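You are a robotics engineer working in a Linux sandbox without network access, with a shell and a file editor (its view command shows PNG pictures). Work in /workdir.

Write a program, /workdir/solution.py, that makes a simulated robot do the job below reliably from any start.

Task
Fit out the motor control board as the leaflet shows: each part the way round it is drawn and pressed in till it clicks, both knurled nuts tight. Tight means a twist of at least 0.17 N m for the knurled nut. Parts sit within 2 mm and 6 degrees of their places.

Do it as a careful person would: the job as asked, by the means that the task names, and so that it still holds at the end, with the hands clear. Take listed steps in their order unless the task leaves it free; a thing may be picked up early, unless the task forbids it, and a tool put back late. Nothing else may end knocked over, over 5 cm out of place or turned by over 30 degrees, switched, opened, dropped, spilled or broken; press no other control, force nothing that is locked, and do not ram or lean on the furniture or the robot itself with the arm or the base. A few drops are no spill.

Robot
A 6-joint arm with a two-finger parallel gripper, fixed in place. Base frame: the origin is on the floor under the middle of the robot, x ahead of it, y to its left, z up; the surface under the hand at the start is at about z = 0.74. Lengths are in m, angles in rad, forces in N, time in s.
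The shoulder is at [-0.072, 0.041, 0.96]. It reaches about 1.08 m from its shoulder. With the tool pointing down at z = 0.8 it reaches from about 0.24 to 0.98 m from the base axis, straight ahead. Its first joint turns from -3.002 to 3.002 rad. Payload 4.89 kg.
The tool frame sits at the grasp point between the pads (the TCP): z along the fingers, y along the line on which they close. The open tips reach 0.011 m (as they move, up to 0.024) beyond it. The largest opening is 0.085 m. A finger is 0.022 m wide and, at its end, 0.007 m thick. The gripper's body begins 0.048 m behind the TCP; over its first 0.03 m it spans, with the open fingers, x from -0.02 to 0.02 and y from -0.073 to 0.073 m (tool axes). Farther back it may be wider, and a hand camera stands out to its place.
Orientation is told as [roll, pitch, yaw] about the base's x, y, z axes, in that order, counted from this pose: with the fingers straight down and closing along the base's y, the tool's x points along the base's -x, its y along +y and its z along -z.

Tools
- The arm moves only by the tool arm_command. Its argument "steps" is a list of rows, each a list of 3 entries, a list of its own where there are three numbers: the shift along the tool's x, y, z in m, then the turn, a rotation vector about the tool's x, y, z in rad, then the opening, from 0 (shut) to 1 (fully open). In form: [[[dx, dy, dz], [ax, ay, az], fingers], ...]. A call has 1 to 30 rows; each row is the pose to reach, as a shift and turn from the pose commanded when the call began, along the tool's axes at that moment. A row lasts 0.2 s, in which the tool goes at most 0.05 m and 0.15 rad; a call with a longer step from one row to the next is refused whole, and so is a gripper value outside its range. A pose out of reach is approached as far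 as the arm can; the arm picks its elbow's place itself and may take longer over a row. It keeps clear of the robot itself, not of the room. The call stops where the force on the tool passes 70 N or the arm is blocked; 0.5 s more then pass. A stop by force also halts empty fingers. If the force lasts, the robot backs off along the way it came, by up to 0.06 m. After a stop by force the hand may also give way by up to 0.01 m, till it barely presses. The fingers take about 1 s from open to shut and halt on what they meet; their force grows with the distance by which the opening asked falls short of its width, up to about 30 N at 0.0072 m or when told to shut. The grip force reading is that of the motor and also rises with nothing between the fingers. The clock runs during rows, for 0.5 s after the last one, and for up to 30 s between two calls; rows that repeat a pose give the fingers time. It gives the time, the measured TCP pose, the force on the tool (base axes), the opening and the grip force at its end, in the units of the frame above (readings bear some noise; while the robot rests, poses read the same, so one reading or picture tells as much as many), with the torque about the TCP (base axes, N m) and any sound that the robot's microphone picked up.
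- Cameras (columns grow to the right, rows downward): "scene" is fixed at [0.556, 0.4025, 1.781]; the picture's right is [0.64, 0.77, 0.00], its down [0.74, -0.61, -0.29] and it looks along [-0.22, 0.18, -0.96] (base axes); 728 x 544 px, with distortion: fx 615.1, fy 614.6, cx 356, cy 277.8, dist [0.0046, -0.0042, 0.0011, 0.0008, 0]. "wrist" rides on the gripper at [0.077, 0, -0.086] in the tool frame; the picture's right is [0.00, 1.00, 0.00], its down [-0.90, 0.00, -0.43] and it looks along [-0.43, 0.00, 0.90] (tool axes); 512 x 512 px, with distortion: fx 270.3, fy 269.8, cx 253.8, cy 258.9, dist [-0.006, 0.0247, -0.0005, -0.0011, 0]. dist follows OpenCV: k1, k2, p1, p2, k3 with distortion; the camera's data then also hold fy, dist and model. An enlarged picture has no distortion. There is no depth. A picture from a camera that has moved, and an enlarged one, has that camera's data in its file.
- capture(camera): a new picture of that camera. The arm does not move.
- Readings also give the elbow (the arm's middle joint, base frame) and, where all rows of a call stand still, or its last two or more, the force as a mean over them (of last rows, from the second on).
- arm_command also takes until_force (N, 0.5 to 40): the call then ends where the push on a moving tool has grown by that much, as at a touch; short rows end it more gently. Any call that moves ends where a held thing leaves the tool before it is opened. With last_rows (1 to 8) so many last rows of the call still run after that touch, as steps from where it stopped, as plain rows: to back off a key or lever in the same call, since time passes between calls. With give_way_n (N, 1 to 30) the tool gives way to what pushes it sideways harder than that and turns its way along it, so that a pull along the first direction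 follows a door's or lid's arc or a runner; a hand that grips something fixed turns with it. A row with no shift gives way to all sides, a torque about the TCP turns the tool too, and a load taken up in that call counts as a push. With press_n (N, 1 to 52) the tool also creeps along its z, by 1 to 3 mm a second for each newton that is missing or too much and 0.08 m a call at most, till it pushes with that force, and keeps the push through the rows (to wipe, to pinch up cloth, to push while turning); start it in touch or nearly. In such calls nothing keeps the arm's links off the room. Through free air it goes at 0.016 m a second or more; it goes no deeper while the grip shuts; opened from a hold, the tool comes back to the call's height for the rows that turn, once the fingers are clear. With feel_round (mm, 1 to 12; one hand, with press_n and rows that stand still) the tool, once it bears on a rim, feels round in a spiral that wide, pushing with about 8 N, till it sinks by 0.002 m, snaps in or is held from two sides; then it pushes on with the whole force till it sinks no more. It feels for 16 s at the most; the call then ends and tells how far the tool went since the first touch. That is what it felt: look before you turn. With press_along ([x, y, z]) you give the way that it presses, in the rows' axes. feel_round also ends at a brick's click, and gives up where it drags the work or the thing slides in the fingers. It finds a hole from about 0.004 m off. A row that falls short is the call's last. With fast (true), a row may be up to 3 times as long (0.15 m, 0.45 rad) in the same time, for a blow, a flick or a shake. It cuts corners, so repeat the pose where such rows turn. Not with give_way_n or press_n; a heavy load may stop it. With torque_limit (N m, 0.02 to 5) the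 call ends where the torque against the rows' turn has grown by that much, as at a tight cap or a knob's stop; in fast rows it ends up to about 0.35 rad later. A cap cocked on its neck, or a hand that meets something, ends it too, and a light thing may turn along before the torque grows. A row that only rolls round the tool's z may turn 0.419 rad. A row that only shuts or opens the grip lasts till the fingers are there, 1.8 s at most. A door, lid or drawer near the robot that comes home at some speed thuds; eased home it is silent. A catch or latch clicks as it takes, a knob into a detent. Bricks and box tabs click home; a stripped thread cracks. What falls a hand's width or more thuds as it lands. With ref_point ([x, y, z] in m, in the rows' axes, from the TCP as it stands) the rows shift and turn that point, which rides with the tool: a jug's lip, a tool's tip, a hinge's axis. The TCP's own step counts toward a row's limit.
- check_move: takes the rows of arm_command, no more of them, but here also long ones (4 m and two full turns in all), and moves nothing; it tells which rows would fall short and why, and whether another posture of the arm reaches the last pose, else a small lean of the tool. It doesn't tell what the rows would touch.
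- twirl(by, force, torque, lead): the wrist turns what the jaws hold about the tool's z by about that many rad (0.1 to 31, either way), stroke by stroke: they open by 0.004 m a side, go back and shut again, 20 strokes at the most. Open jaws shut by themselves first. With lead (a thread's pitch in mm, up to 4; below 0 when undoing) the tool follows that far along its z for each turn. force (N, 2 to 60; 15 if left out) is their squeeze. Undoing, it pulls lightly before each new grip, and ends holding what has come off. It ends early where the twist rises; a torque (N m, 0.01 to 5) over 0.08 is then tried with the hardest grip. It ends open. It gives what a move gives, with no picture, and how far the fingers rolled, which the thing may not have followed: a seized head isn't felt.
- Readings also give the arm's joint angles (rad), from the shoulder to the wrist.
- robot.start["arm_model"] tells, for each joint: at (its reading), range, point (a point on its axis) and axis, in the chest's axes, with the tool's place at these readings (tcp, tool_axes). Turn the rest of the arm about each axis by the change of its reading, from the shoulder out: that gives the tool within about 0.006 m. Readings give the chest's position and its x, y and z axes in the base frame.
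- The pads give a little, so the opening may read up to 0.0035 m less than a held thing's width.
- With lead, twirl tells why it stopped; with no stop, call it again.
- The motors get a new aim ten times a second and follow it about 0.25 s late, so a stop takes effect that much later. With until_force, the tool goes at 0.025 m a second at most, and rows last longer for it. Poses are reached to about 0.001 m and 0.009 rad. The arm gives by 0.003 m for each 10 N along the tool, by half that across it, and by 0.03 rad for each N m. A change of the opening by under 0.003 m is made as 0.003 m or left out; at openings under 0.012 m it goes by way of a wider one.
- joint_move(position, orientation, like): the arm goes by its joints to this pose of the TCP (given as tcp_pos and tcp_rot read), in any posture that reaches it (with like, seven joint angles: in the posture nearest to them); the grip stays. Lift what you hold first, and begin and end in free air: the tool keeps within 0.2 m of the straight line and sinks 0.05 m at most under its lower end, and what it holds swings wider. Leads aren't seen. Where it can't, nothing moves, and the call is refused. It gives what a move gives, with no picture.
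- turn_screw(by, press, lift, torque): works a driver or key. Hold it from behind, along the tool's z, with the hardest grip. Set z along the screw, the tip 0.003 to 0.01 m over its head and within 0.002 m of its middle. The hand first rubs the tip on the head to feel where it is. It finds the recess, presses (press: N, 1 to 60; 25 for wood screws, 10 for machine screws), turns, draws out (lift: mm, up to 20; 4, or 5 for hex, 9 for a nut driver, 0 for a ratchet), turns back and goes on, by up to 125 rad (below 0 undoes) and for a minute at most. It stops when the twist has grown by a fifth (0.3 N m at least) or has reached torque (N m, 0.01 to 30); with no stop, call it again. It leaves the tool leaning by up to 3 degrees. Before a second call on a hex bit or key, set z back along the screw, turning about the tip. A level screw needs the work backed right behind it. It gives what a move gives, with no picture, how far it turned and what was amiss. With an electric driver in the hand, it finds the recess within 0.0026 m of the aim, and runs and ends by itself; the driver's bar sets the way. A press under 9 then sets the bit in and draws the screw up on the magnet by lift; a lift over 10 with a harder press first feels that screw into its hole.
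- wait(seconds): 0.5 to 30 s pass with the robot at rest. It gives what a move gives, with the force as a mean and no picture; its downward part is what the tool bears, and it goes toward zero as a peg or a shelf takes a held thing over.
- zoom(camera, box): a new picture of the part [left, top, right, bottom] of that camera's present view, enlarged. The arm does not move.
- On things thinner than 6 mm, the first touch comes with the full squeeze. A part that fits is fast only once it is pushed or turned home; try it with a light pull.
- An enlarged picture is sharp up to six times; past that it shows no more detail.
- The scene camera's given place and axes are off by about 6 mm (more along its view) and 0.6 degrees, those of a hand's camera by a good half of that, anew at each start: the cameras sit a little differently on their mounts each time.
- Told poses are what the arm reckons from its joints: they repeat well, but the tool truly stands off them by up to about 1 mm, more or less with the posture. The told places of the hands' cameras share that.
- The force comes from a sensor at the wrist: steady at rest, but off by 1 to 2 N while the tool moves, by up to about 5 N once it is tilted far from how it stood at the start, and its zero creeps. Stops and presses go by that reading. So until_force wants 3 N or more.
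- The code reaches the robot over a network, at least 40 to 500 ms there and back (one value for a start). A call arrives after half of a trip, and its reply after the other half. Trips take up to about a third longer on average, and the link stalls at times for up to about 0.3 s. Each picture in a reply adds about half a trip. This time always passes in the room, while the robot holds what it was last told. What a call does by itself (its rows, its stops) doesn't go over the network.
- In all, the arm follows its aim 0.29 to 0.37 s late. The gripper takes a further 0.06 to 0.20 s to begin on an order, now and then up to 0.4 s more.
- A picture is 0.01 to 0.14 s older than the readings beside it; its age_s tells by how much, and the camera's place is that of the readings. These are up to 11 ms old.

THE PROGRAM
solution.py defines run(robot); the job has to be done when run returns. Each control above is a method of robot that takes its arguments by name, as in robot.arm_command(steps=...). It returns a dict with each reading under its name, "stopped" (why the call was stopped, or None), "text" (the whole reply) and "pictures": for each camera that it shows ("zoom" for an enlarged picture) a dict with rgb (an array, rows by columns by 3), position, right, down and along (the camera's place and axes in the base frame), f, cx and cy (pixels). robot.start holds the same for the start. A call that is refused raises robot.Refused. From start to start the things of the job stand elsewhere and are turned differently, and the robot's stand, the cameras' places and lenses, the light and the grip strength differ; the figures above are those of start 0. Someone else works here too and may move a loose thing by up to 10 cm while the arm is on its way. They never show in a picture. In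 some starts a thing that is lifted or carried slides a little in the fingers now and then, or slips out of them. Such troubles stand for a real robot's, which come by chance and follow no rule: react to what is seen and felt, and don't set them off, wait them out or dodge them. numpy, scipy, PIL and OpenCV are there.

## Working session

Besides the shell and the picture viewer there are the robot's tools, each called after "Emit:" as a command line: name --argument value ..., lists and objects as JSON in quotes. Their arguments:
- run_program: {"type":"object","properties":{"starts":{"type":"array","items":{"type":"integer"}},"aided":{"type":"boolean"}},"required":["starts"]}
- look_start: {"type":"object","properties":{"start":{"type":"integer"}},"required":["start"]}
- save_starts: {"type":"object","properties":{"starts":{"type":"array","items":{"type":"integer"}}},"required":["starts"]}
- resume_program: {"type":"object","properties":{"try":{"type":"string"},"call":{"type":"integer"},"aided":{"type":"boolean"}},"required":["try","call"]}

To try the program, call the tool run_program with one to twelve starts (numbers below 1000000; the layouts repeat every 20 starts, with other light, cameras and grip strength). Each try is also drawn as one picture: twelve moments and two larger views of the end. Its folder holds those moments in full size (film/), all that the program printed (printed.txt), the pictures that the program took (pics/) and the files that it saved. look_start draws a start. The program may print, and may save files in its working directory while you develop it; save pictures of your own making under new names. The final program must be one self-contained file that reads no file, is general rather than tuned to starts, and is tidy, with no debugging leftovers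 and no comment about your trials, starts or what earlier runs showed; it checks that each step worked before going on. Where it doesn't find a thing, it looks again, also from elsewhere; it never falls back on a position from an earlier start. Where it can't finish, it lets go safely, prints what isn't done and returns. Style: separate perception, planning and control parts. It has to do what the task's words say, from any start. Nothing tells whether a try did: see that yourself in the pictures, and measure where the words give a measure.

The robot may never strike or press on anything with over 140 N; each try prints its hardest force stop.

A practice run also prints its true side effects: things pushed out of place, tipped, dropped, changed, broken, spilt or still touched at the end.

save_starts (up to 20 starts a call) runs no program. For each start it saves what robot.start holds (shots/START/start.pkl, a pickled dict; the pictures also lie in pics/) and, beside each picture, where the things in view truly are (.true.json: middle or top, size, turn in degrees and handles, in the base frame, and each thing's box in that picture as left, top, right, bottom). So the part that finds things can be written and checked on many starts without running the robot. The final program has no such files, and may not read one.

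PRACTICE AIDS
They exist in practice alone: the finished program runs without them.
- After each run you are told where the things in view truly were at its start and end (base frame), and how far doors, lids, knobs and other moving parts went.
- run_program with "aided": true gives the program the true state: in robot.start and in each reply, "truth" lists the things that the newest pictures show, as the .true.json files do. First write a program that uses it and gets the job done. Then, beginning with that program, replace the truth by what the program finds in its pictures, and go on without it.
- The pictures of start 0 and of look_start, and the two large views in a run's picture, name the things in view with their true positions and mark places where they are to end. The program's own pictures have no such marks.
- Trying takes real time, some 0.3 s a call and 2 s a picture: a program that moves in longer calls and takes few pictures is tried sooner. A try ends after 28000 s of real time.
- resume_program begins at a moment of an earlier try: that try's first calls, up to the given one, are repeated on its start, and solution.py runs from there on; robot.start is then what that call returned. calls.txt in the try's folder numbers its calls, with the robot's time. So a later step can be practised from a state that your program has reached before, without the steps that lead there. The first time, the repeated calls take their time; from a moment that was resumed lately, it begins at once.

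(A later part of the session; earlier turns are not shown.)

```bash
cd /workdir/dev; cat p3_fit.py p4_cal.py p5_space.py
```

```text
class View:
    """A picture without distortion, and the pose of the camera that took it."""

    def __init__(self, rgb, camera, f, cx, cy):
        self.rgb, self.camera = rgb, camera
        self.f, self.centre = f, np.array([cx, cy], float)
        self.eye = camera[:3, 3]
        self.size = np.array(rgb.shape[1::-1])
        self.blockers = []

    def to_camera(self, points):
        return (np.asarray(points) - self.eye) @ self.camera[:3, :3]

    def project(self, points):
        c = self.to_camera(points)
        return c[..., :2] / np.maximum(c[..., 2:], 1e-3) * self.f + self.centre

    def ray(self, pixels):
        xy = (np.asarray(pixels, float) - self.centre) / self.f
        return unit(np.concatenate([xy, np.ones_like(xy[..., :1])], -1) @ self.camera[:3, :3].T)

    def on_plane(self, pixels, z):
        ray = self.ray(pixels)
        return self.eye + ray * (z - self.eye[2]) / ray[..., 2:]

    def shows(self, points, margin=0):
        uv = self.project(points)
        return np.all((uv >= margin) & (uv <= self.size - 1 - margin), -1) & (self.to_camera(points)[..., 2] > 0.02)

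    def sample(self, uv):
        uv = np.asarray(uv, np.float32)
        return cv2.remap(self.rgb, uv[..., 0], uv[..., 1], cv2.INTER_LINEAR, borderMode=cv2.BORDER_REPLICATE)

    def around(self, point, radius, pixel):
        """The part round a point, with pixels no finer than the given length there."""
        scale = self.f / max(self.to_camera(point)[2], 0.02)
        middle = self.project(point)
        low = np.clip(np.floor(middle - radius * scale), 0, self.size - 8).astype(int)
        high = np.clip(np.ceil(middle + radius * scale), low + 8, self.size).astype(int)
        crop = self.rgb[low[1]:high[1], low[0]:high[0]]
        k = min(1.0, max(1 / (pixel * scale), 4 / min(crop.shape[:2])))
        if k < 1:
            crop = cv2.resize(crop, None, fx=k, fy=k, interpolation=cv2.INTER_AREA)
        part = View(crop, self.camera, self.f * k, *((self.centre - low + 0.5) * k - 0.5))
        part.blockers = self.blockers
        return part

    def blocked_depth(self):
        """Inverse depth of the known things that may hide something in this view."""
        if not hasattr(self, "_blocked"):
            self._blocked = np.zeros(self.rgb.shape[:2], np.float32)
            for shape, T in self.blockers:
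                render(shape, T, self, self._blocked)
        return self._blocked


def render(shape, T, view, depth=None):
    """The number of the face seen at each pixel (-1: none, -2: hidden) and the inverse depth."""
    if depth is None:
        depth = view.blocked_depth().copy()
    ids = np.where(depth > 0, -2, -1).astype(np.int16)
    C = inv(view.camera) @ T
    quads = apply(C, shape.quads)
    normal = shape.normal @ C[:3, :3].T
    offset = np.sum(normal * quads[:, 0], 1)
    uv = quads[..., :2] / np.maximum(quads[..., 2:], 1e-3) * view.f + view.centre
    low = np.maximum(np.ceil(uv.min(1) - 0.5), 0).astype(int)
    high = np.minimum(np.floor(uv.max(1) + 1.5), view.size).astype(int)
    drawn = np.flatnonzero((offset < -1e-5) & np.all(high > low, 1) & (quads[..., 2].min(1) > 0.005))
    plane = (normal[drawn] / offset[drawn, None]).astype(np.float32)
    outlines = np.round((uv[drawn] - low[drawn, None]) * 16).astype(np.int32)
    xs = ((np.arange(view.size[0]) - view.centre[0]) / view.f).astype(np.float32)
    ys = ((np.arange(view.size[1]) - view.centre[1]) / view.f).astype(np.float32)[:, None]
    nearest = (1 / quads[drawn, :, 2].min(1)).astype(np.float32)
    for i, (x0, y0), (x1, y1), (a, b, c), outline, limit in zip(
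            drawn, low[drawn].tolist(), high[drawn].tolist(), plane, outlines, nearest):
        w = np.minimum(a * xs[x0:x1] + (b * ys[y0:y1] + c), limit)
        inside = cv2.fillConvexPoly(np.zeros(w.shape, np.uint8), outline, 1, 8, 4).view(bool)
        patch = depth[y0:y1, x0:x1]
        inside &= w > patch
        np.copyto(patch, w, where=inside)
        ids[y0:y1, x0:x1][inside] = i
    return ids, depth


LINE = np.arange(-7.0, 7.5)


class Edges:
    """Points on a posed shape's visible edges, and how edge-like the picture is across each."""

    def __init__(self, shape, T, view, spacing=3.0):
        self.view = view
        self.ids, _ = render(shape, T, view)
        self._place_points(shape, T, spacing)
        if len(self.points):
            self._read_lines()

    def _place_points(self, shape, T, spacing):
        view = self.view
        faces = np.flatnonzero(np.bincount(self.ids.ravel() + 2, minlength=3)[2:])
        quads = apply(T, shape.quads[faces])
        start, step = quads.reshape(-1, 3), (np.roll(quads, -1, 1) - quads).reshape(-1, 3)
        length = np.linalg.norm(view.project(start + step) - view.project(start), axis=1)
        count = np.where(length > 1.5, np.clip(np.round(length / spacing), 1, 60), 0).astype(int)
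        edge = np.repeat(np.arange(len(count)), count)
        share = (np.arange(len(edge)) - np.repeat(np.cumsum(count) - count, count) + 0.5) / count[edge]
        face, along = faces[edge // 4], unit(step[edge])
        points = start[edge] + share[:, None] * step[edge]
        uv = view.project(points)
        across = unit(view.project(points + 1e-4 * along) - uv)[:, ::-1] * [-1, 1]
        own, other = (self._face_at(uv + side * 1.3 * across) for side in (-1, 1))
        alike = (other >= 0) & (shape.material[other] == shape.material[face])
        alike &= np.sum(shape.normal[other] * shape.normal[face], 1) > 0.85
        keep = (own == face) & (other != face) & ~alike & view.shows(points, 3)

        normal = shape.normal[face] @ T[:3, :3].T
        corner = normal + np.cross(along, normal)
        sight = unit(points - view.eye)
        crease = np.sum((corner - normal) * sight, 1) < -0.1
        outward = np.where(crease[:, None], corner / np.sqrt(2), unit(np.cross(sight, along)))
        points = points + shape.bevel[face, None] * (outward - corner)

        self.points, self.across = points[keep], across[keep]
        self.inner = shape.material[face[keep]]
        self.outer = np.where(other >= 0, shape.material[other], -1)[keep]
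        self.weight = (length[edge] / count[edge] / spacing).clip(0, 1)[keep] * np.where(crease & (other >= 0), 0.5, 1)[keep]
        self.source = (face[keep], edge[keep] % 4, share[keep])

    def _face_at(self, uv):
        x, y = np.clip(np.round(uv), 0, self.view.size - 1).astype(int).T
        return self.ids[y, x]

    def _read_lines(self):
        self.uv = self.view.project(self.points)
        steps = np.arange(LINE[0] - 2, LINE[-1] + 2.5)
        colours = self.view.sample(self.uv[:, None] + steps[:, None] * self.across[:, None])
        change = np.linalg.norm(colours[:, 3:-1] - colours[:, 1:-3], axis=2)
        change /= colours.mean((1, 2))[:, None] + 40
        fit = 0.15 + material_share(colours[:, :-4], self.inner[:, None])
        beyond = material_share(colours[:, 4:], np.where(self.outer < 0, self.inner, self.outer)[:, None])
        fit *= 0.3 + np.where(self.outer[:, None] < 0, 1 - 0.7 * beyond, beyond)
        peak = ndimage.maximum_filter1d(change, 5, axis=1)
        self.strength = fit * (change / (peak + 1e-6)) ** 3 * peak ** 2 / (peak ** 2 + 0.14 ** 2)

    def pull(self, moved, width):
        """Where each point's edge seems to lie across its line, and how far that can be trusted."""
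        w = self.strength * np.exp(-0.5 * ((LINE - moved[:, None]) / width) ** 2)
        total = w.sum(1)
        return w @ LINE / (total + 1e-9) - moved, self.weight * total / (total + 0.25)

    def slopes(self, pivot):
        """Change of each point's place across its line with a shift and a turn about the pivot."""
        c = self.view.to_camera(self.points)
        toward = np.c_[self.across, -np.sum(self.across * c[:, :2], 1) / c[:, 2]] * (self.view.f / c[:, 2:])
        toward = toward @ self.view.camera[:3, :3].T
        return np.c_[toward, np.cross(self.points - pivot, toward)]

    def support(self):
        """The share of the edges that the picture bears out."""
        if not len(self.points):
            return 0.0
        near = self.strength[:, np.abs(LINE) <= 1].max(1)
        return float(np.sum(self.weight * np.minimum(near / 0.4, 1)) / self.weight.sum())


@dataclass
class Fit:
    T: np.ndarray
    score: float = 0.0
    edges: float = 0.0
    colour: float = 0.0
    slips: np.ndarray = None
    information: np.ndarray = None


def refine(shape, T, views, pixels, prior=None, slack=0.3 * MM, slips=None):
    """Pulls a shape's edges onto those of the views, from coarse pixels to fine ones.

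    prior is a pose and the 6 x 6 information on shifts and turns from it. Each view may
    slip a little (slack), since the arm's told poses are not exact.
    """
    T = T.copy()
    n = 6 + 3 * len(views)
    slips = np.zeros((len(views), 3)) if slips is None else slips.copy()
    damping = np.r_[[1 / (8 * MM) ** 2] * 3, [1 / 0.4 ** 2] * 3, np.zeros(n - 6)]
    H = np.eye(n)
    for pixel in pixels:
        pivot = apply(T, shape.middle)
        lines = []
        for k, view in enumerate(views):
            edges = Edges(shape, shifted(T, slips[k]), view.around(pivot, shape.radius + 9 * pixel, pixel))
            if len(edges.points) > 4:
                J = np.zeros((len(edges.points), n))
                J[:, :6] = edges.slopes(pivot)
                J[:, 6 + 3 * k:9 + 3 * k] = J[:, :3]
                lines.append((edges, J))
        base, pull = np.zeros((n, n)), np.zeros(n)
        base[6:, 6:] = np.eye(n - 6) / slack ** 2
        pull[6:] = -slips.ravel() / slack ** 2
        if prior is not None:
            base[:6, :6] = prior[1]
            pull[:6] = prior[1] @ np.r_[apply(prior[0], shape.middle) - pivot, rotvec(prior[0][:3, :3] @ T[:3, :3].T)]
        x = np.zeros(n)
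        for width in (3.0, 3.0, 2.0, 2.0, 1.3, 1.3):
            H, g = base + np.diag(damping), pull - base @ x
            for edges, J in lines:
                offset, weight = edges.pull(J @ x, width)
                weight = weight * 60 / (60 + weight.sum()) * 2
                H += (J * weight[:, None]).T @ J
                g += J.T @ (weight * offset) * (1 + 0.8 / width ** 2)
            x += np.linalg.solve(H, g)
        turn = rot(x[3:6])
        T = pose(turn @ T[:3, :3], pivot + x[:3] + turn @ (T[:3, 3] - pivot))
        slips += x[6:].reshape(-1, 3)
    return Fit(T, slips=slips, information=np.linalg.inv(np.linalg.inv(H)[:6, :6]))



def stiffness(shift, turn):
    """Information of a pose that is known to these standard deviations along and about x, y and z."""
    return np.diag(1 / np.r_[np.broadcast_to(shift, 3), np.broadcast_to(turn, 3)] ** 2)


def calibrate(mount, board, board_views, pad_views, gap):
    """The hand camera's true mount and the board's true pose.

    The views carry the told camera poses. The board, seen from several sides, shows how the camera is
    turned; the finger pads show where it sits.
    """
    seen = []
    for views in board_views:
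        fit = refine(BOARD.shape, board, views[:1], np.array([3, 2, 1.5, 1, 0.6]) * MM, slack=1e-6)
        fit = refine(BOARD.shape, fit.T, views, np.array([0.5, 0.3, 0.2]) * MM, slack=1e-6)
        seen.append((views[0].camera @ inv(mount), inv(views[0].camera) @ fit.T))
    pads, middle = pads_shape(gap), finger_tip(gap) * EZ - 18 * MM * EZ

    def unpack(x):
        return mount @ pose(rot(x[3:6]), x[:3]), pose(rot(x[9:]) @ board[:3, :3], board[:3, 3] + x[6:9])

    def misfit(x):
        camera, placed = unpack(x)
        terms = [x[:3] / (5 * MM), x[3:6] / 0.008, placed[2, :2] / 0.001]
        for tool, relative in seen:
            error = inv(placed) @ tool @ camera @ relative
            terms += [error[:3, 3] / (0.5 * MM), rotvec(error[:3, :3]) / 0.002]
        if anchor is not None:
            terms.append((apply(camera, anchor) - middle) / (0.1 * MM))
        return np.concatenate(terms)

    x, anchor = np.zeros(12), None
    for _ in range(3):
        x = least_squares(misfit, x, x_scale=1e-3, loss="soft_l1", f_scale=2).x
        camera, placed = unpack(x)
        views = [View(v.rgb, camera, v.f, *v.centre) for v in pad_views]
        fit = refine(pads, np.eye(4), views, np.array([1, 0.6, 0.4, 0.25, 0.15, 0.12]) * MM,
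                     (np.eye(4), stiffness(10 * MM, 0.001)), slack=1e-6)
        anchor = apply(inv(camera) @ fit.T, middle)
    calibrate.res=misfit(x); calibrate.fit=fit
    return camera, placed


# ======================================================================================
# Planning: the arm's reach, what is in its way, and how to take and turn a part.
# ======================================================================================

SHOULDER_POINT = np.array([0.06, 0.0, 0.96])
UPPER_ARM, FOREARM, SIDE_OFFSET, WRIST_OFFSET, HAND_LENGTH = 0.425, 0.392, 0.134, 0.1, 0.242
JOINT_LOW = np.array([-2.9, -1.6, 0.2, -1.1, 0.3, -3.0])
JOINT_HIGH = np.array([2.9, 1.9, 2.8, 4.7, 2.85, 3.0])
FULL_GAP = 0.0852


def arm_posture(tools):
    """For each tool pose the joint angles (nan where out of reach) and boxes round wrist and forearm."""
    x, y, z = tools[:, :3, :3].transpose(2, 0, 1)
    wrist = tools[:, :3, 3] - HAND_LENGTH * z
    w = wrist - SHOULDER_POINT
    radius = np.maximum(np.hypot(w[:, 0], w[:, 1]), 0.15)
    pan = np.arctan2(w[:, 1], w[:, 0]) - np.arcsin(SIDE_OFFSET / radius)
    out = np.c_[np.cos(pan), np.sin(pan), 0 * pan]
    side = np.cross(EZ, out)
    pitch = np.arctan2(-np.sum(z * out, 1), -z[:, 2])
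    link = out * np.cos(pitch)[:, None] - EZ * np.sin(pitch)[:, None]
    u = np.sqrt(radius ** 2 - SIDE_OFFSET ** 2) - WRIST_OFFSET * np.cos(pitch)
    v = w[:, 2] + WRIST_OFFSET * np.sin(pitch)
    bend = np.arccos(np.clip((u * u + v * v - UPPER_ARM ** 2 - FOREARM ** 2) / (2 * UPPER_ARM * FOREARM), -1, 1))
    lift = np.arctan2(u, v) - np.arctan2(FOREARM * np.sin(bend), UPPER_ARM + FOREARM * np.cos(bend))
    joints = np.c_[pan, lift, bend, lift + bend - pitch, np.arccos(np.clip(np.sum(z * side, 1), -1, 1)),
                   np.arctan2(np.sum(link * y, 1), -np.sum(link * x, 1))]

    fore = out * np.sin(lift + bend)[:, None] + EZ * np.cos(lift + bend)[:, None]
    knuckle = wrist - WRIST_OFFSET * link
    boxes = Boxes(np.stack([wrist - 0.05 * link, knuckle - 0.09 * side, knuckle - 0.127 * side - 0.2 * fore], 1),
                  np.stack([np.stack([a, b, np.cross(a, b)], -1) for a, b in ((link, z), (side, link), (fore, side))], 1),
                  np.array([[0.115, 0.052, 0.052], [0.105, 0.052, 0.052], [0.2, 0.055, 0.055]]))
    camera = tools[:, None, :3, 3] + 0.08 * x[:, None] - 0.102 * z[:, None]
    folded = boxes.distance(camera)[:, 1:].min(1) < 0.025
    joints[folded | (radius < 0.25) | np.any((joints < JOINT_LOW) | (joints > JOINT_HIGH), 1)] = np.nan
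    return joints, boxes


class Boxes:
    """Oriented boxes: centres (..., n, 3), axes (..., n, 3, 3) and half sizes (n, 3)."""

    def __init__(self, centre, axes, half):
        self.centre, self.axes, self.half = centre, axes, half

    @staticmethod
    def of(bounds, grow=0.0):
        bounds = np.asarray(bounds, float).reshape(-1, 2, 3)
        return Boxes(bounds.mean(1), np.tile(np.eye(3), (len(bounds), 1, 1)), np.ptp(bounds, axis=1) / 2 + grow)

    def __add__(self, other):
        return Boxes(np.concatenate([self.centre, other.centre], -2), np.concatenate([self.axes, other.axes], -3),
                     np.concatenate([self.half, other.half]))

    def __getitem__(self, which):
        return Boxes(self.centre[..., which, :], self.axes[..., which, :, :], self.half[which])

    def at(self, T):
        R = T[..., None, :3, :3]
        return Boxes((R @ self.centre[..., None])[..., 0] + T[..., None, :3, 3], R @ self.axes, self.half)

    def extent(self):
        return (np.abs(self.axes) @ self.half[..., None])[..., 0]

    def lowest(self):
        return (self.centre - self.extent())[..., 2].min(-1)

    def distance(self, point):
        local = ((point - self.centre)[..., None, :] @ self.axes)[..., 0, :]
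        return np.linalg.norm(np.maximum(np.abs(local) - self.half, 0), axis=-1)

    def cut(self, start, ends):
        """Whether the line from start to each of the ends passes through a box."""
        origin = ((start - self.centre)[:, None] @ self.axes)[:, 0]
        step = np.einsum("ki,nij->knj", ends - start, self.axes) + 1e-12
        a, b = (-self.half - origin) / step, (self.half - origin) / step
        return np.any(np.minimum(a, b).max(-1).clip(0) < np.maximum(a, b).min(-1).clip(None, 1), -1)

    def clearance(self, fixed, most):
        """For each of k placings of these boxes the gap to the fixed boxes, up to the most of interest."""
        gap = np.full(len(self.centre), float(most))
        reach = self.extent() + most
        low, high = (self.centre - reach).min((0, 1)), (self.centre + reach).max((0, 1))
        extent = fixed.extent()
        near = np.all((fixed.centre + extent > low) & (fixed.centre - extent < high), 1)
        fixed, extent = fixed[near], extent[near]
        close = True
        for axis in range(3):
            apart = np.abs(self.centre[..., axis, None] - fixed.centre[:, axis])
            close = close & (apart < reach[..., axis, None] + extent[:, axis])
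        k, i, j = np.nonzero(close)
        A = self.axes[k, i].transpose(0, 2, 1)
        R, t = A @ fixed.axes[j], A @ (fixed.centre[j] - self.centre[k, i])[..., None]
        S, a, b = np.abs(R), self.half[i][:, :, None], fixed.half[j][:, None, :]
        p, q = [1, 2, 0], [2, 0, 1]
        crossed = (np.abs(t[:, q] * R[:, p] - t[:, p] * R[:, q]) - a[:, p] * S[:, q] - a[:, q] * S[:, p]
                   - b[..., p] * S[..., q] - b[..., q] * S[..., p] - 1e-6) / np.sqrt(np.maximum(1 - R * R, 1e-6))
        faces = np.maximum(np.abs(t[..., 0]) - a[..., 0] - (S * b).sum(2), np.abs((t * R).sum(1)) - b[:, 0] - (S * a).sum(1))
        np.minimum.at(gap, k, np.maximum(faces.max(1), np.where(S < 0.9999, crossed, -1).max((1, 2))))
        return gap


def finger_boxes(gap, narrowest=None):
    """The pads and their backs over a stroke from gap to narrowest, in the tool's frame."""
    inner = gap if narrowest is None else narrowest
    g, tip = gap / MM / 2, finger_tip(np.clip(0.0114, inner, gap)) / MM
    boxes = Boxes.of([])
    for s in (-1, 1):
        boxes += Boxes.of(np.array([[-11, s * inner / MM / 2, tip - 39], [11, s * (g + 8), tip],
                                    [-7.5, s * g, tip - 40], [7.5, s * (g + 14), tip - 6]]) * MM)
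        boxes += Boxes(np.array([[0, s * (g + 16.2), tip - 28]]) * MM, rot(EX * s * 0.378)[None],
                       np.array([[7.5, 6, 21]]) * MM)
    return boxes


def palm_boxes(gap):
    """The links, the gripper's body and the camera, with some room to spare."""
    g, tip = gap / MM / 2, finger_tip(gap) / MM
    wide = max(g + 32, 63)
    return Boxes.of(np.array([
        [-15, -g - 32, tip - 61], [15, g + 32, tip - 37], [-22, -wide, -102], [22, wide, tip - 58],
        [-41, -45, -190], [41, 45, -94], [-46, -46, -295], [46, 46, -150], [-41, -45, -100], [41, 45, -80],
        [-59, -21, -125], [-30, 21, -80], [30, -17, -124], [101, 17, -80]]) * MM)


def hand_boxes(gap, narrowest=None):
    return finger_boxes(gap, narrowest) + palm_boxes(gap)


def leaflet_boxes():
    """The tent with the stand behind it, and the wall beyond."""
    slope = rot(EX * -np.arctan2(138, 265))
    face = Boxes.of(np.array([[-210, 0, -120], [210, 150, 300]]) * MM).at(pose(slope))
    return face + Boxes.of(np.array([[-210, 138, 0], [210, 290, 265], [-1500, 400, 0], [1500, 500, 1000]]) * MM)


class Space:
    """What the arm has to keep clear of."""

    def __init__(self, world, without=()):
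        self.floor = world.table
        self.boxes = world.clutter
        for thing in world.things():
            if thing.kind is LEAFLET:
                boxes = leaflet_boxes().at(thing.T)
                self.boxes += Boxes(boxes.centre, boxes.axes, boxes.half + thing.doubt)
            elif thing not in without:
                self.boxes += Boxes.of(thing.kind.shape.boxes, thing.doubt).at(thing.T)

    def room(self, tools, hand, most=10 * MM):
        """The gap round hand and arm at each tool pose; negative where they collide or cannot reach."""
        tools = np.reshape(tools, (-1, 4, 4))
        joints, arm = arm_posture(tools)
        gap = np.full(len(tools), -1.0)
        reached = np.flatnonzero(~np.isnan(joints[:, 0]))
        for part in np.array_split(reached, len(reached) // 100 + 1) if len(reached) else ():
            boxes = hand.at(tools[part]) + Boxes(arm.centre[part], arm.axes[part], arm.half)
            gap[part] = np.minimum(boxes.lowest() - self.floor, boxes.clearance(self.boxes, most))
        return gap


def swing_and_spin(T):
    """A tool's orientation as a lean (rotation vector) after a spin about the vertical."""
    swing = turn_onto(-EZ, T[:3, 2])
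    return rotvec(swing), yaw_of(swing.T @ T[:3, :3] @ DOWN)


def line(A, B, step=0.04, turn=0.12):
    """Poses on the straight way from A to B, without A."""
    spin = rotvec(B[:3, :3] @ A[:3, :3].T)
    n = int(np.ceil(max(distance_between(A, B) / step, np.linalg.norm(spin) / turn, 0.5)))
    return [pose(rot(spin * s) @ A[:3, :3], A[:3, 3] + s * (B - A)[:3, 3]) for s in np.arange(1, n + 1) / n]


def leg(A, B):
    """Poses from A to B that spin the hand the way round that its last joint allows."""
    (lean_a, spin_a), (lean_b, spin_b) = swing_and_spin(A), swing_and_spin(B)
    joints = arm_posture(np.array([A, B]))[0]
    wanted = np.nan_to_num(np.diff(joints[:, 0] - joints[:, 5])[0])
    spin = wanted + (spin_b - spin_a - wanted + np.pi) % (2 * np.pi) - np.pi
    turn = abs(spin) + np.linalg.norm(lean_b - lean_a)
    n = 3 * int(np.ceil(max(distance_between(A, B) / 0.045, turn / 0.14, 0.5)))
    return [pose(rot(lean_a + s * (lean_b - lean_a)) @ rot(EZ * (spin_a + s * spin)) @ DOWN,
                 A[:3, 3] + s * (B - A)[:3, 3]) for s in np.arange(1, n + 1) / n]


def detours(A, B, floor):
    """Lists of poses to pass on the way from A to B, the simplest first."""
    def raised(T, height, inward=0.0, upright=False):
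        p = T[:3, 3] - inward * unit((T[:3, 3] - SHOULDER_POINT) * [1, 1, 0])
        R = rot(EZ * swing_and_spin(T)[1]) @ DOWN if upright else T[:3, :3]
        return pose(R, [p[0], p[1], max(p[2], floor + height)])

    yield []
    for inward, height in itertools.product((0, 0.06, 0.15), (0.08, 0.12, 0.17, 0.25)):
        a, b = raised(A, height, inward), raised(B, height, inward)
        yield from ([a], [b], [a, b])
        if inward:
            yield [raised(A, height), a, b, raised(B, height)]
    for inward, height in itertools.product((0.1, 0.2, 0.3), (0.14, 0.25)):
        a, b = raised(A, height, inward, True), raised(B, height, inward, True)
        middle = raised(shifted(A, (B - A)[:3, 3] / 2), height, inward, True)
        yield from ([middle], [a, b], [raised(A, 0.1), a, b, raised(B, 0.1)],
                    [raised(A, height, inward), a, middle, b, raised(B, height, inward)])


def plan_way(space, A, B, hand, margin=12 * MM):
    """A list of poses, one for each row, that leads from A to B without touching anything."""
    ends = space.room(np.array([A, B]), hand, margin) - 1 * MM
    for vias in detours(A, B, space.floor):
        stops = [A] + vias + [B]
        if np.any(space.room(np.array(stops), hand, margin)[1:-1] < min(ends.min(), 0)):
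            continue
        legs = [leg(a, b) for a, b in zip(stops, stops[1:]) if not np.allclose(a, b)] or [[B] * 3]
        poses = np.concatenate(legs)
        away = [np.linalg.norm(poses[:, :3, 3] - T[:3, 3], axis=1) + 0.1 * np.linalg.norm(poses[:, :3, :3] - T[:3, :3], axis=(1, 2))
                for T in (A, B)]
        needed = np.minimum(ends[0] + 0.15 * away[0], ends[1] + 0.15 * away[1]).clip(None, margin - 1 * MM)
        joints = arm_posture(poses)[0]
        if np.all(space.room(poses, hand, margin) >= needed) and not np.any(np.abs(np.diff(joints, axis=0)) > 0.5):
            return [T for poses in legs for T in poses[2::3] + poses[-1:]]
    return None


def plan_look(space, mount, tool, point, distance, taken=(), leans=(33,), hand=None):
    """A tool pose from which the hand camera sees a point, from another side than the views taken."""
    sights = np.array([rot(EZ * a) @ rot(EY * lean * DEG) @ -EZ
                       for lean in {*leans, 5, 20, 47} for a in np.arange(0, 360, 90 if lean < 10 else 20) * DEG])
    turns = np.array([rot(EZ * a) @ rot(EY * -pitch * DEG) @ DOWN
                      for a in swing_and_spin(tool)[1] + np.arange(0, 360, 20) * DEG for pitch in (-35, -18, 0, 15, 30, 45)])
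    lean = np.arccos(-sights[:, 2])
    cost = 2 * np.abs(lean[:, None] - np.array(leans) * DEG).min(1)
    for eye in taken:
        cost += 3 * np.maximum(55 * DEG - np.arccos(np.clip(sights @ unit(point - eye), -1, 1)), 0)
    cost += 3 * space.boxes.cut(point + 4 * MM * EZ, point - distance * sights)
    seen = np.einsum("si,tij->stj", sights, turns @ mount[:3, :3])
    x, y = seen[..., 0] / seen[..., 2], seen[..., 1] / seen[..., 2]
    frame = 0.3 if distance > 0.26 else 0.62
    s, t = np.nonzero((seen[..., 2] > 0) & (np.abs(x) < np.where(y < 0, frame, 0.1)) & (y > -frame) & (y < 0.1))
    turned = np.arccos(np.clip((np.sum(turns * tool[:3, :3], (1, 2)) - 1) / 2, -1, 1))
    cost = cost[s] + 0.25 * turned[t] + 0.3 * np.hypot(x, y)[s, t]
    for farther in (1, 1.2, 1.5):
        tools = np.tile(np.eye(4), (len(s), 1, 1))
        tools[:, :3, :3] = turns[t]
        tools[:, :3, 3] = point - farther * distance * sights[s] - turns[t] @ mount[:3, 3]
        order = np.argsort(cost + np.linalg.norm(tools[:, :3, 3] - tool[:3, 3], axis=1))
        for part in np.array_split(order, len(order) // 60 + 1):
            free = space.room(tools[part], hand or hand_boxes(FULL_GAP), 20 * MM) > 18 * MM
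            if free.any():
                return tools[part[free.argmax()]]
    return None
```

```bash
cd /workdir/dev; cat p6_grasp.py p7_arm.py t_world.py x5.py fake.py
```

```text
STAND_OFF = 55 * MM
HOVER = 26 * MM


@dataclass
class Move:
    """How to take a part and where to put it: into its place, or down on the table the better way up."""
    hold: np.ndarray
    width: float
    opening: float
    back: np.ndarray
    goal: np.ndarray
    fits: bool
    turns_left: int
    cost: float


def lean_of(tools):
    return np.arccos(np.clip(-tools[..., 2, 2], -1, 1))


def crowding(gap):
    """The cost of having so little room."""
    return 0.25 * np.maximum(4 - gap / MM, 0) + 0.05 * np.maximum(8 - gap / MM, 0) + np.where(gap < 0.5 * MM, np.inf, 0)


def holds_on(shape, grip, T):
    """Tool poses in the part's frame that put the pads on a grip from above, and their costs."""
    low, high = np.array(grip.low) * MM, np.array(grip.high) * MM
    middle, size = (low + high) / 2, high - low
    closing, u, v = np.roll(np.eye(3), -grip.axis, 0)
    spin = pose(rot(EZ * grip.spin))
    width, narrow = size @ closing, min(size @ u, size @ v)
    share = (np.arange(7) - 3) / 7
    patch = (share[:, None, None] * size * u + share[:, None] * size * v).reshape(-1, 3)
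    step = 1 * MM if narrow < 6 * MM else 2 * MM
    deep, aside = (g.ravel() for g in np.meshgrid(np.arange(-8 * MM, 13 * MM, step), np.arange(-12 * MM, 13 * MM, 2 * step)))
    holds, costs = [], []
    for angle, y in itertools.product(np.arange(0, 360, 5) * DEG, (closing, -closing)):
        z = u * np.cos(angle) + v * np.sin(angle)
        x = np.cross(y, z)
        if ((T @ spin)[:3, :3] @ z)[2] > -np.cos(62 * DEG):
            continue
        inside = np.minimum(deep[:, None] - patch @ z, 11 * MM - np.abs(patch @ x - aside[:, None]))
        covered = np.clip(inside / (1.5 * MM), 0, 1).mean(1)
        area = covered * (size @ u) * (size @ v) / MM ** 2
        good = area > min(6, 0.3 * (size @ u) * (size @ v) / MM ** 2)
        batch = np.tile(pose(np.c_[x, y, z]), (good.sum(), 1, 1))
        batch[:, :3, 3] = middle + np.outer(deep[good] - finger_tip(width), z) + np.outer(aside[good], x)
        holds.append(batch)
        costs.append((grip.cost + 20 / (8 + area) + 0.6 * (1 - covered) + 0.02 * np.abs(aside) / MM)[good])
    if not holds:
        return np.zeros((0, 4, 4)), np.zeros(0), width
    holds, costs = np.concatenate(holds), np.concatenate(costs)
    bounds = shape.boxes[:, :, grip.axis]
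    proud = (bounds[:, 0] < low[grip.axis] - 0.4 * MM) | (bounds[:, 1] > high[grip.axis] + 0.4 * MM)
    free = palm_boxes(width)[:1].at(holds).clearance(Boxes.of(shape.boxes), 1 * MM) > 0
    if proud.any():
        free &= finger_boxes(width + 8 * MM, width)[[0, 1, 3, 4]].at(holds).clearance(Boxes.of(shape.boxes[proud]), 2 * MM) > 1.4 * MM
    return spin @ holds[free], costs[free], width


def rest_pose(shape, down, spot, yaw):
    R = rot(EZ * yaw) @ turn_onto(unit(down), -EZ)
    middle = R @ shape.middle
    return pose(R, spot - [middle[0], middle[1], (shape.corners @ R.T)[:, 2].min()])


class MovePlanner:
    """Finds the next move that brings one part nearer to its place."""

    def __init__(self, world, thing, place, spots, shunned=()):
        self.kind, self.spots, self.shunned = thing.kind, spots, shunned
        self.space = Space(world, [thing])
        self.places = [] if place is None else [place @ twin for twin in self.kind.twins]
        self.start = thing.T
        self.prospects = {}

    def plan(self):
        return self._best(self.start, self.shunned, True)

    def _options(self, T, shunned):
        """Rows of (cost, hold, width, opening, goal); goal is a place's number, or -1 less a rest's."""
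        rows, shape = [], self.kind.shape
        for grip in self.kind.grips:
            holds, costs, width = holds_on(shape, grip, T)
            hand = hand_boxes(width + 5 * MM, width)
            keep = hand.at(T @ holds).lowest() > self.space.floor + 0.5 * MM
            holds, costs = holds[keep], costs[keep]
            costs = costs + 0.7 * lean_of(T @ holds) ** 2 + 0.3 * np.abs((T @ holds)[:, 2, 1]) / 0.2
            for other in shunned:
                costs += 1.5 * (np.sum(holds[:, :3, :3] * other[:3, :3], (1, 2)) > 2.9)
            ends = []
            for n, place in enumerate(self.places):
                lean = lean_of(place @ holds)
                camera_low = np.maximum(-(place @ holds)[:, 2, 0], 0)
                ends.append((n, np.where(lean <= self.kind.lean, 1.5 * lean + 2 * camera_low, np.inf)))
            for n, (down, left) in enumerate(self.kind.rests):
                tools = rest_pose(shape, down, np.zeros(3), 0) @ holds
                spare = np.minimum(hand.at(tools).lowest() - 0.5 * MM, 8 * MM)
                ends.append((-1 - n, 6 * (1 + left) + 0.7 * lean_of(tools) ** 2 + crowding(spare)))
            for goal, extra in ends:
                for spare, tight in ((10 * MM, 0), (6 * MM, 0.5), (3.5 * MM, 1.2)):
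                    able = np.isfinite(extra)
                    if able.any():
                        rows.append((costs[able] + extra[able] + tight, holds[able], width, width + spare, goal))
        return rows

    def _best(self, T, shunned, look_ahead):
        queue = []
        for costs, holds, width, opening, goal in self._options(T, shunned):
            order = np.argsort(costs)
            queue += [(costs[part], holds, part, width, opening, goal) for part in np.array_split(order, len(order) // 120 + 1)]
        best = None
        for costs, holds, part, width, opening, goal in sorted(queue, key=lambda row: row[0][0]):
            limit = np.inf if best is None else best.cost - (0.15 if look_ahead else 2)
            if costs[0] > limit:
                break
            holds, hand = holds[part], hand_boxes(opening, width)
            checks = [(T, hand, True)]
            if goal >= 0:
                release = hand_boxes(width + 5 * MM, width)
                checks += [(self.places[goal], release, True)]
                checks += [(shifted(self.places[goal], up * EZ), release, False) for up in (10 * MM, HOVER)]
            for where, boxes, counts in checks:
                alive = costs < limit
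                if alive.any():
                    extra = crowding(self.space.room(where @ holds[alive], boxes, 8 * MM))
                    costs[alive] += extra if counts else np.where(np.isinf(extra), np.inf, 0)
            for i in np.argsort(costs)[:3]:
                move = costs[i] < limit and self._complete(T, holds[i], width, opening, goal, costs[i], look_ahead)
                if move:
                    best = move
                    break
        return best

    def _complete(self, T, hold, width, opening, goal, cost, look_ahead):
        """Adds the way in and out, and for a set-down the spot, to a hold that is clear where the part lies."""
        tool, hand = T @ hold, hand_boxes(opening)
        outward = unit((tool[:3, 3] - SHOULDER_POINT) * [1, 1, 0])
        ways = [EZ, unit(EZ - tool[:3, 2]), -tool[:3, 2], unit(EZ - 0.6 * outward)]
        steps = np.array([3, 7, 13, 22, 36, STAND_OFF / MM]) * MM
        room = [np.min(self.space.room([shifted(tool, way * s) for s in steps], hand) - 0.1 * steps) for way in ways]
        way = int(np.argmax(np.minimum(room, 2 * MM) - 0.2 * MM * np.arange(len(ways))))
        if room[way] < 0 or np.any(self.space.room([shifted(tool, EZ * s) for s in steps[:4]], hand_boxes(width)) < 0):
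            return None
        if goal >= 0:
            return Move(hold, width, opening, ways[way], self.places[goal], True, -1, cost)
        down, left = self.kind.rests[-1 - goal]
        target = self._set_down(hold, width, down, left) if look_ahead else T
        return None if target is None else Move(hold, width, opening, ways[way], target, False, left, cost)

    def _set_down(self, hold, width, down, left):
        """A free spot and heading at which the part can be let go and its next move is easy."""
        hand, found = hand_boxes(width + 8 * MM, width), []
        for n, spot in enumerate(self.spots):
            rests = np.array([rest_pose(self.kind.shape, down, spot, yaw * DEG) for yaw in range(0, 360, 30)])
            tools = rests @ hold
            aloft = tools + pose(np.zeros((3, 3)), HOVER * EZ) * [[1], [1], [1], [0]]
            free = (self.space.room(tools, hand) > 0.5 * MM) & (self.space.room(aloft, hand, 25 * MM) > 20 * MM)
            free &= Boxes.of(self.kind.shape.boxes).at(rests).clearance(self.space.boxes, 40 * MM) > 30 * MM
            outward = unit((spot - SHOULDER_POINT) * [1, 1, 0])
            for k in sorted(np.flatnonzero(free), key=lambda k: -abs(tools[k, :3, 1] @ outward))[:4]:
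                key = (tuple(down), n, k)
                if self.places and key not in self.prospects:
                    self.prospects[key] = self._best(rests[k], (), False)
                after = self.prospects.get(key)
                if not self.places or (after and after.turns_left < left):
                    return rests[k]
                found.append(rests[k])
            if len(found) >= 8:
                break
        return None


# ======================================================================================
# Control: the arm, the cameras and the order of the work.
# ======================================================================================

MOUNT = pose(rot(EY * -0.4453) @ rot(EZ * np.pi / 2), (0.077, 0, -0.087))


class Trouble(Exception):
    """A step did not go as it should; the caller tries it another way."""


class Arm:
    """Moves the tool along lists of poses and keeps track of where it is."""

    def __init__(self, robot):
        self.robot, self.reading = robot, robot.start
        self.tool, self.opening = self.measured(), FULL_GAP
        self.sounds = []

    def measured(self):
        return pose(Rotation.from_euler("xyz", self.reading["tcp_rot"]).as_matrix() @ DOWN, self.reading["tcp_pos"])

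    @property
    def gap(self):
        return self.reading["finger_gap"]

    @property
    def force(self):
        return np.array(self.reading["contact_force"])

    def note(self, reading):
        self.reading = reading
        return reading["stopped"]

    def follow(self, poses, **options):
        """Runs through the poses; returns why the robot stopped early, or None."""
        for first in range(0, len(poses), 30):
            part = poses[first:first + 30]
            local = inv(self.tool) @ np.array(part)
            steps = [[T[:3, 3].tolist(), rotvec(T[:3, :3]).tolist(), self.opening / FULL_GAP] for T in local]
            stopped = self.note(self.robot.arm_command(steps=steps, **options))
            astray = distance_between(self.measured(), part[-1]) > 4 * MM or angle_between(self.measured(), part[-1]) > 0.03
            self.tool = self.measured() if stopped or astray else part[-1]
            if stopped or astray:
                return stopped or "the arm fell short"
        return None

    def glide(self, target, step=0.02, settle=1, **options):
        return self.follow(line(self.tool, target, step) + [target] * settle, **options)

    def set_gap(self, opening):
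        self.opening = min(max(opening, 0.0), FULL_GAP)
        self.follow([self.tool] * 3)

@dataclass(eq=False)
class Thing:
    kind: Kind
    T: np.ndarray
    doubt: float = 0.0

class World:
    def __init__(s): s.table=.74; s.clutter=Boxes.of([]); s.all=[]
    def things(s): return s.all

import pickle
def run(robot):
    arm=Arm(robot); log=[]; w=World(); truth={}
    def absorb(r):
        for t in r.get('truth',[]): truth[(t['name'],tuple(t['centre']))]=t
    absorb(robot.start)
    def shoot(point,radius,tag,box=None):
        v=View(np.zeros((512,512,3),np.uint8),arm.tool@MOUNT,270.3,253.8,258.9)
        if box is None:
            h=int(np.clip(radius*270.3/v.to_camera(point)[2],43,256)); u=np.clip(np.round(v.project(point)),h,512-h).astype(int)
            box=[int(u[0]-h),int(u[1]-h),int(u[0]+h),int(u[1]+h)]
        r=robot.zoom(camera='wrist',box=box); p=r['pictures']['zoom']; absorb(r)
        U,_,V=np.linalg.svd(np.c_[p['right'],p['down'],p['along']]); told=pose(U@V,p['position'])@inv(MOUNT)
        log.append(dict(tag=tag,gap=arm.gap,planned=arm.tool.copy(),told=told,pic={k:v for k,v in p.items() if k!='rgb'}))
        arm.tool=told
        return told@MOUNT[:,3]
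    def go(T):
        way=plan_way(Space(w),arm.tool,T,hand_boxes(FULL_GAP))
        if way is None: print('no way'); return False
        s=arm.follow(way+[T])
        if s: print('stopped',s)
        return True
    def look(point,dist,taken,leans):
        T=plan_look(Space(w),MOUNT,arm.tool,point,dist,taken,leans)
        if T is None: print('no look',point); return False
        return go(T)
    b=[t for t in truth.values() if 'chassis' in t['name']][0]; B=flat_pose([*b['centre'][:2],.74],b['yaw']*DEG)
    rad=[t for t in truth.values() if 'radio' in t['name']]
    if rad: A=flat_pose([*rad[0]['centre'][:2],.74],np.round(rad[0]['yaw']/45)*45*DEG)@pose(p=[-.055,-.067,0])
    else: A=B@pose(p=[-.245,.01,0]); print('no radio')
    w.all=[Thing(BOARD,B),Thing(MATS[0],A),Thing(MATS[1],A@pose(p=[.49,0,0])),Thing(LEAFLET,A@pose(p=[.2575,.143,0]),.02)]
    w.clutter=Boxes.of([[-.6,-.4,0],[.9,.3,.035],[-.5,-.3,0],[-.2,.2,.08]]).at(A)
    taken=[]
    for k in range(4):
        c=apply(B,[0,0,.02])
        if look(c,.25,taken,(25,)): taken.append(shoot(c,.115,'board')[:3])
    for gap in (FULL_GAP,.05):
        arm.set_gap(gap); arm.follow([arm.tool]*2)
        for s in(-1,1): shoot(apply(arm.tool,[0,s*(gap/2+.003),finger_tip(gap)-.018]),.028,'pad')
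    arm.set_gap(FULL_GAP)
    for x,y in ((-.1,-.13),(-.1,.06),(.14,.06),(.14,-.13),(.38,-.13),(.38,.06),(.62,.06),(.62,-.13)):
        c=apply(A,[x,y,0])
        if look(c,.3,[],(10,)): shoot(c,0,'wide',[0,0,512,512])
    todo=[t for t in truth.values() if 'chassis' not in t['name']]
    print(len(todo),[t['name'] for t in todo if 'nut' in t['name']])
    while todo:
        t=min(todo,key=lambda t:np.linalg.norm(np.array(t['centre'])-arm.tool[:3,3])); todo.remove(t)
        c=np.array(t['centre']); taken=[]
        for k in range(3):
            if look(c,.24 if 'bridge' in t['name'] else .19,taken,(33,)): taken.append(shoot(c,.095 if 'bridge' in t['name'] else .038,t)[:3])
    pickle.dump((log,list(truth.values())),open('log.pkl','wb'))
    print('clock',arm.reading['clock'])
import sys,time; sys.path.insert(0,'/workdir'); sys.path.insert(0,'/workdir/dev')
import solution as S, numpy as np, u
class R:
    def __init__(s,i):
        s.start=u.start(i); s.start['truth']=u.truth(i); s.T=S.Arm(s).tool; s.t=0; s.n=0
    def arm_command(s,steps,**k):
        prev=np.eye(4)
        for d,a,g in steps:
            T=S.pose(S.rot(a),d); assert S.distance_between(T,prev)<.05 and S.angle_between(T,prev)<.15; prev=T
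        s.T=s.T@prev; s.t+=.5+.2*len(steps); s.n+=1
        return dict(stopped=None,tcp_pos=s.T[:3,3],tcp_rot=S.Rotation.from_matrix(s.T[:3,:3]@S.DOWN).as_euler('xyz'),finger_gap=g*.0852,clock=s.t)
    def zoom(s,camera,box):
        C=s.T@S.MOUNT; return dict(pictures=dict(zoom=dict(position=C[:3,3],right=C[:3,0],down=C[:3,1],along=C[:3,2])))
for i in map(int,sys.argv[1:]):
    t=time.time(); r=R(i); S.run(r); print(i,r.n,time.time()-t)
```

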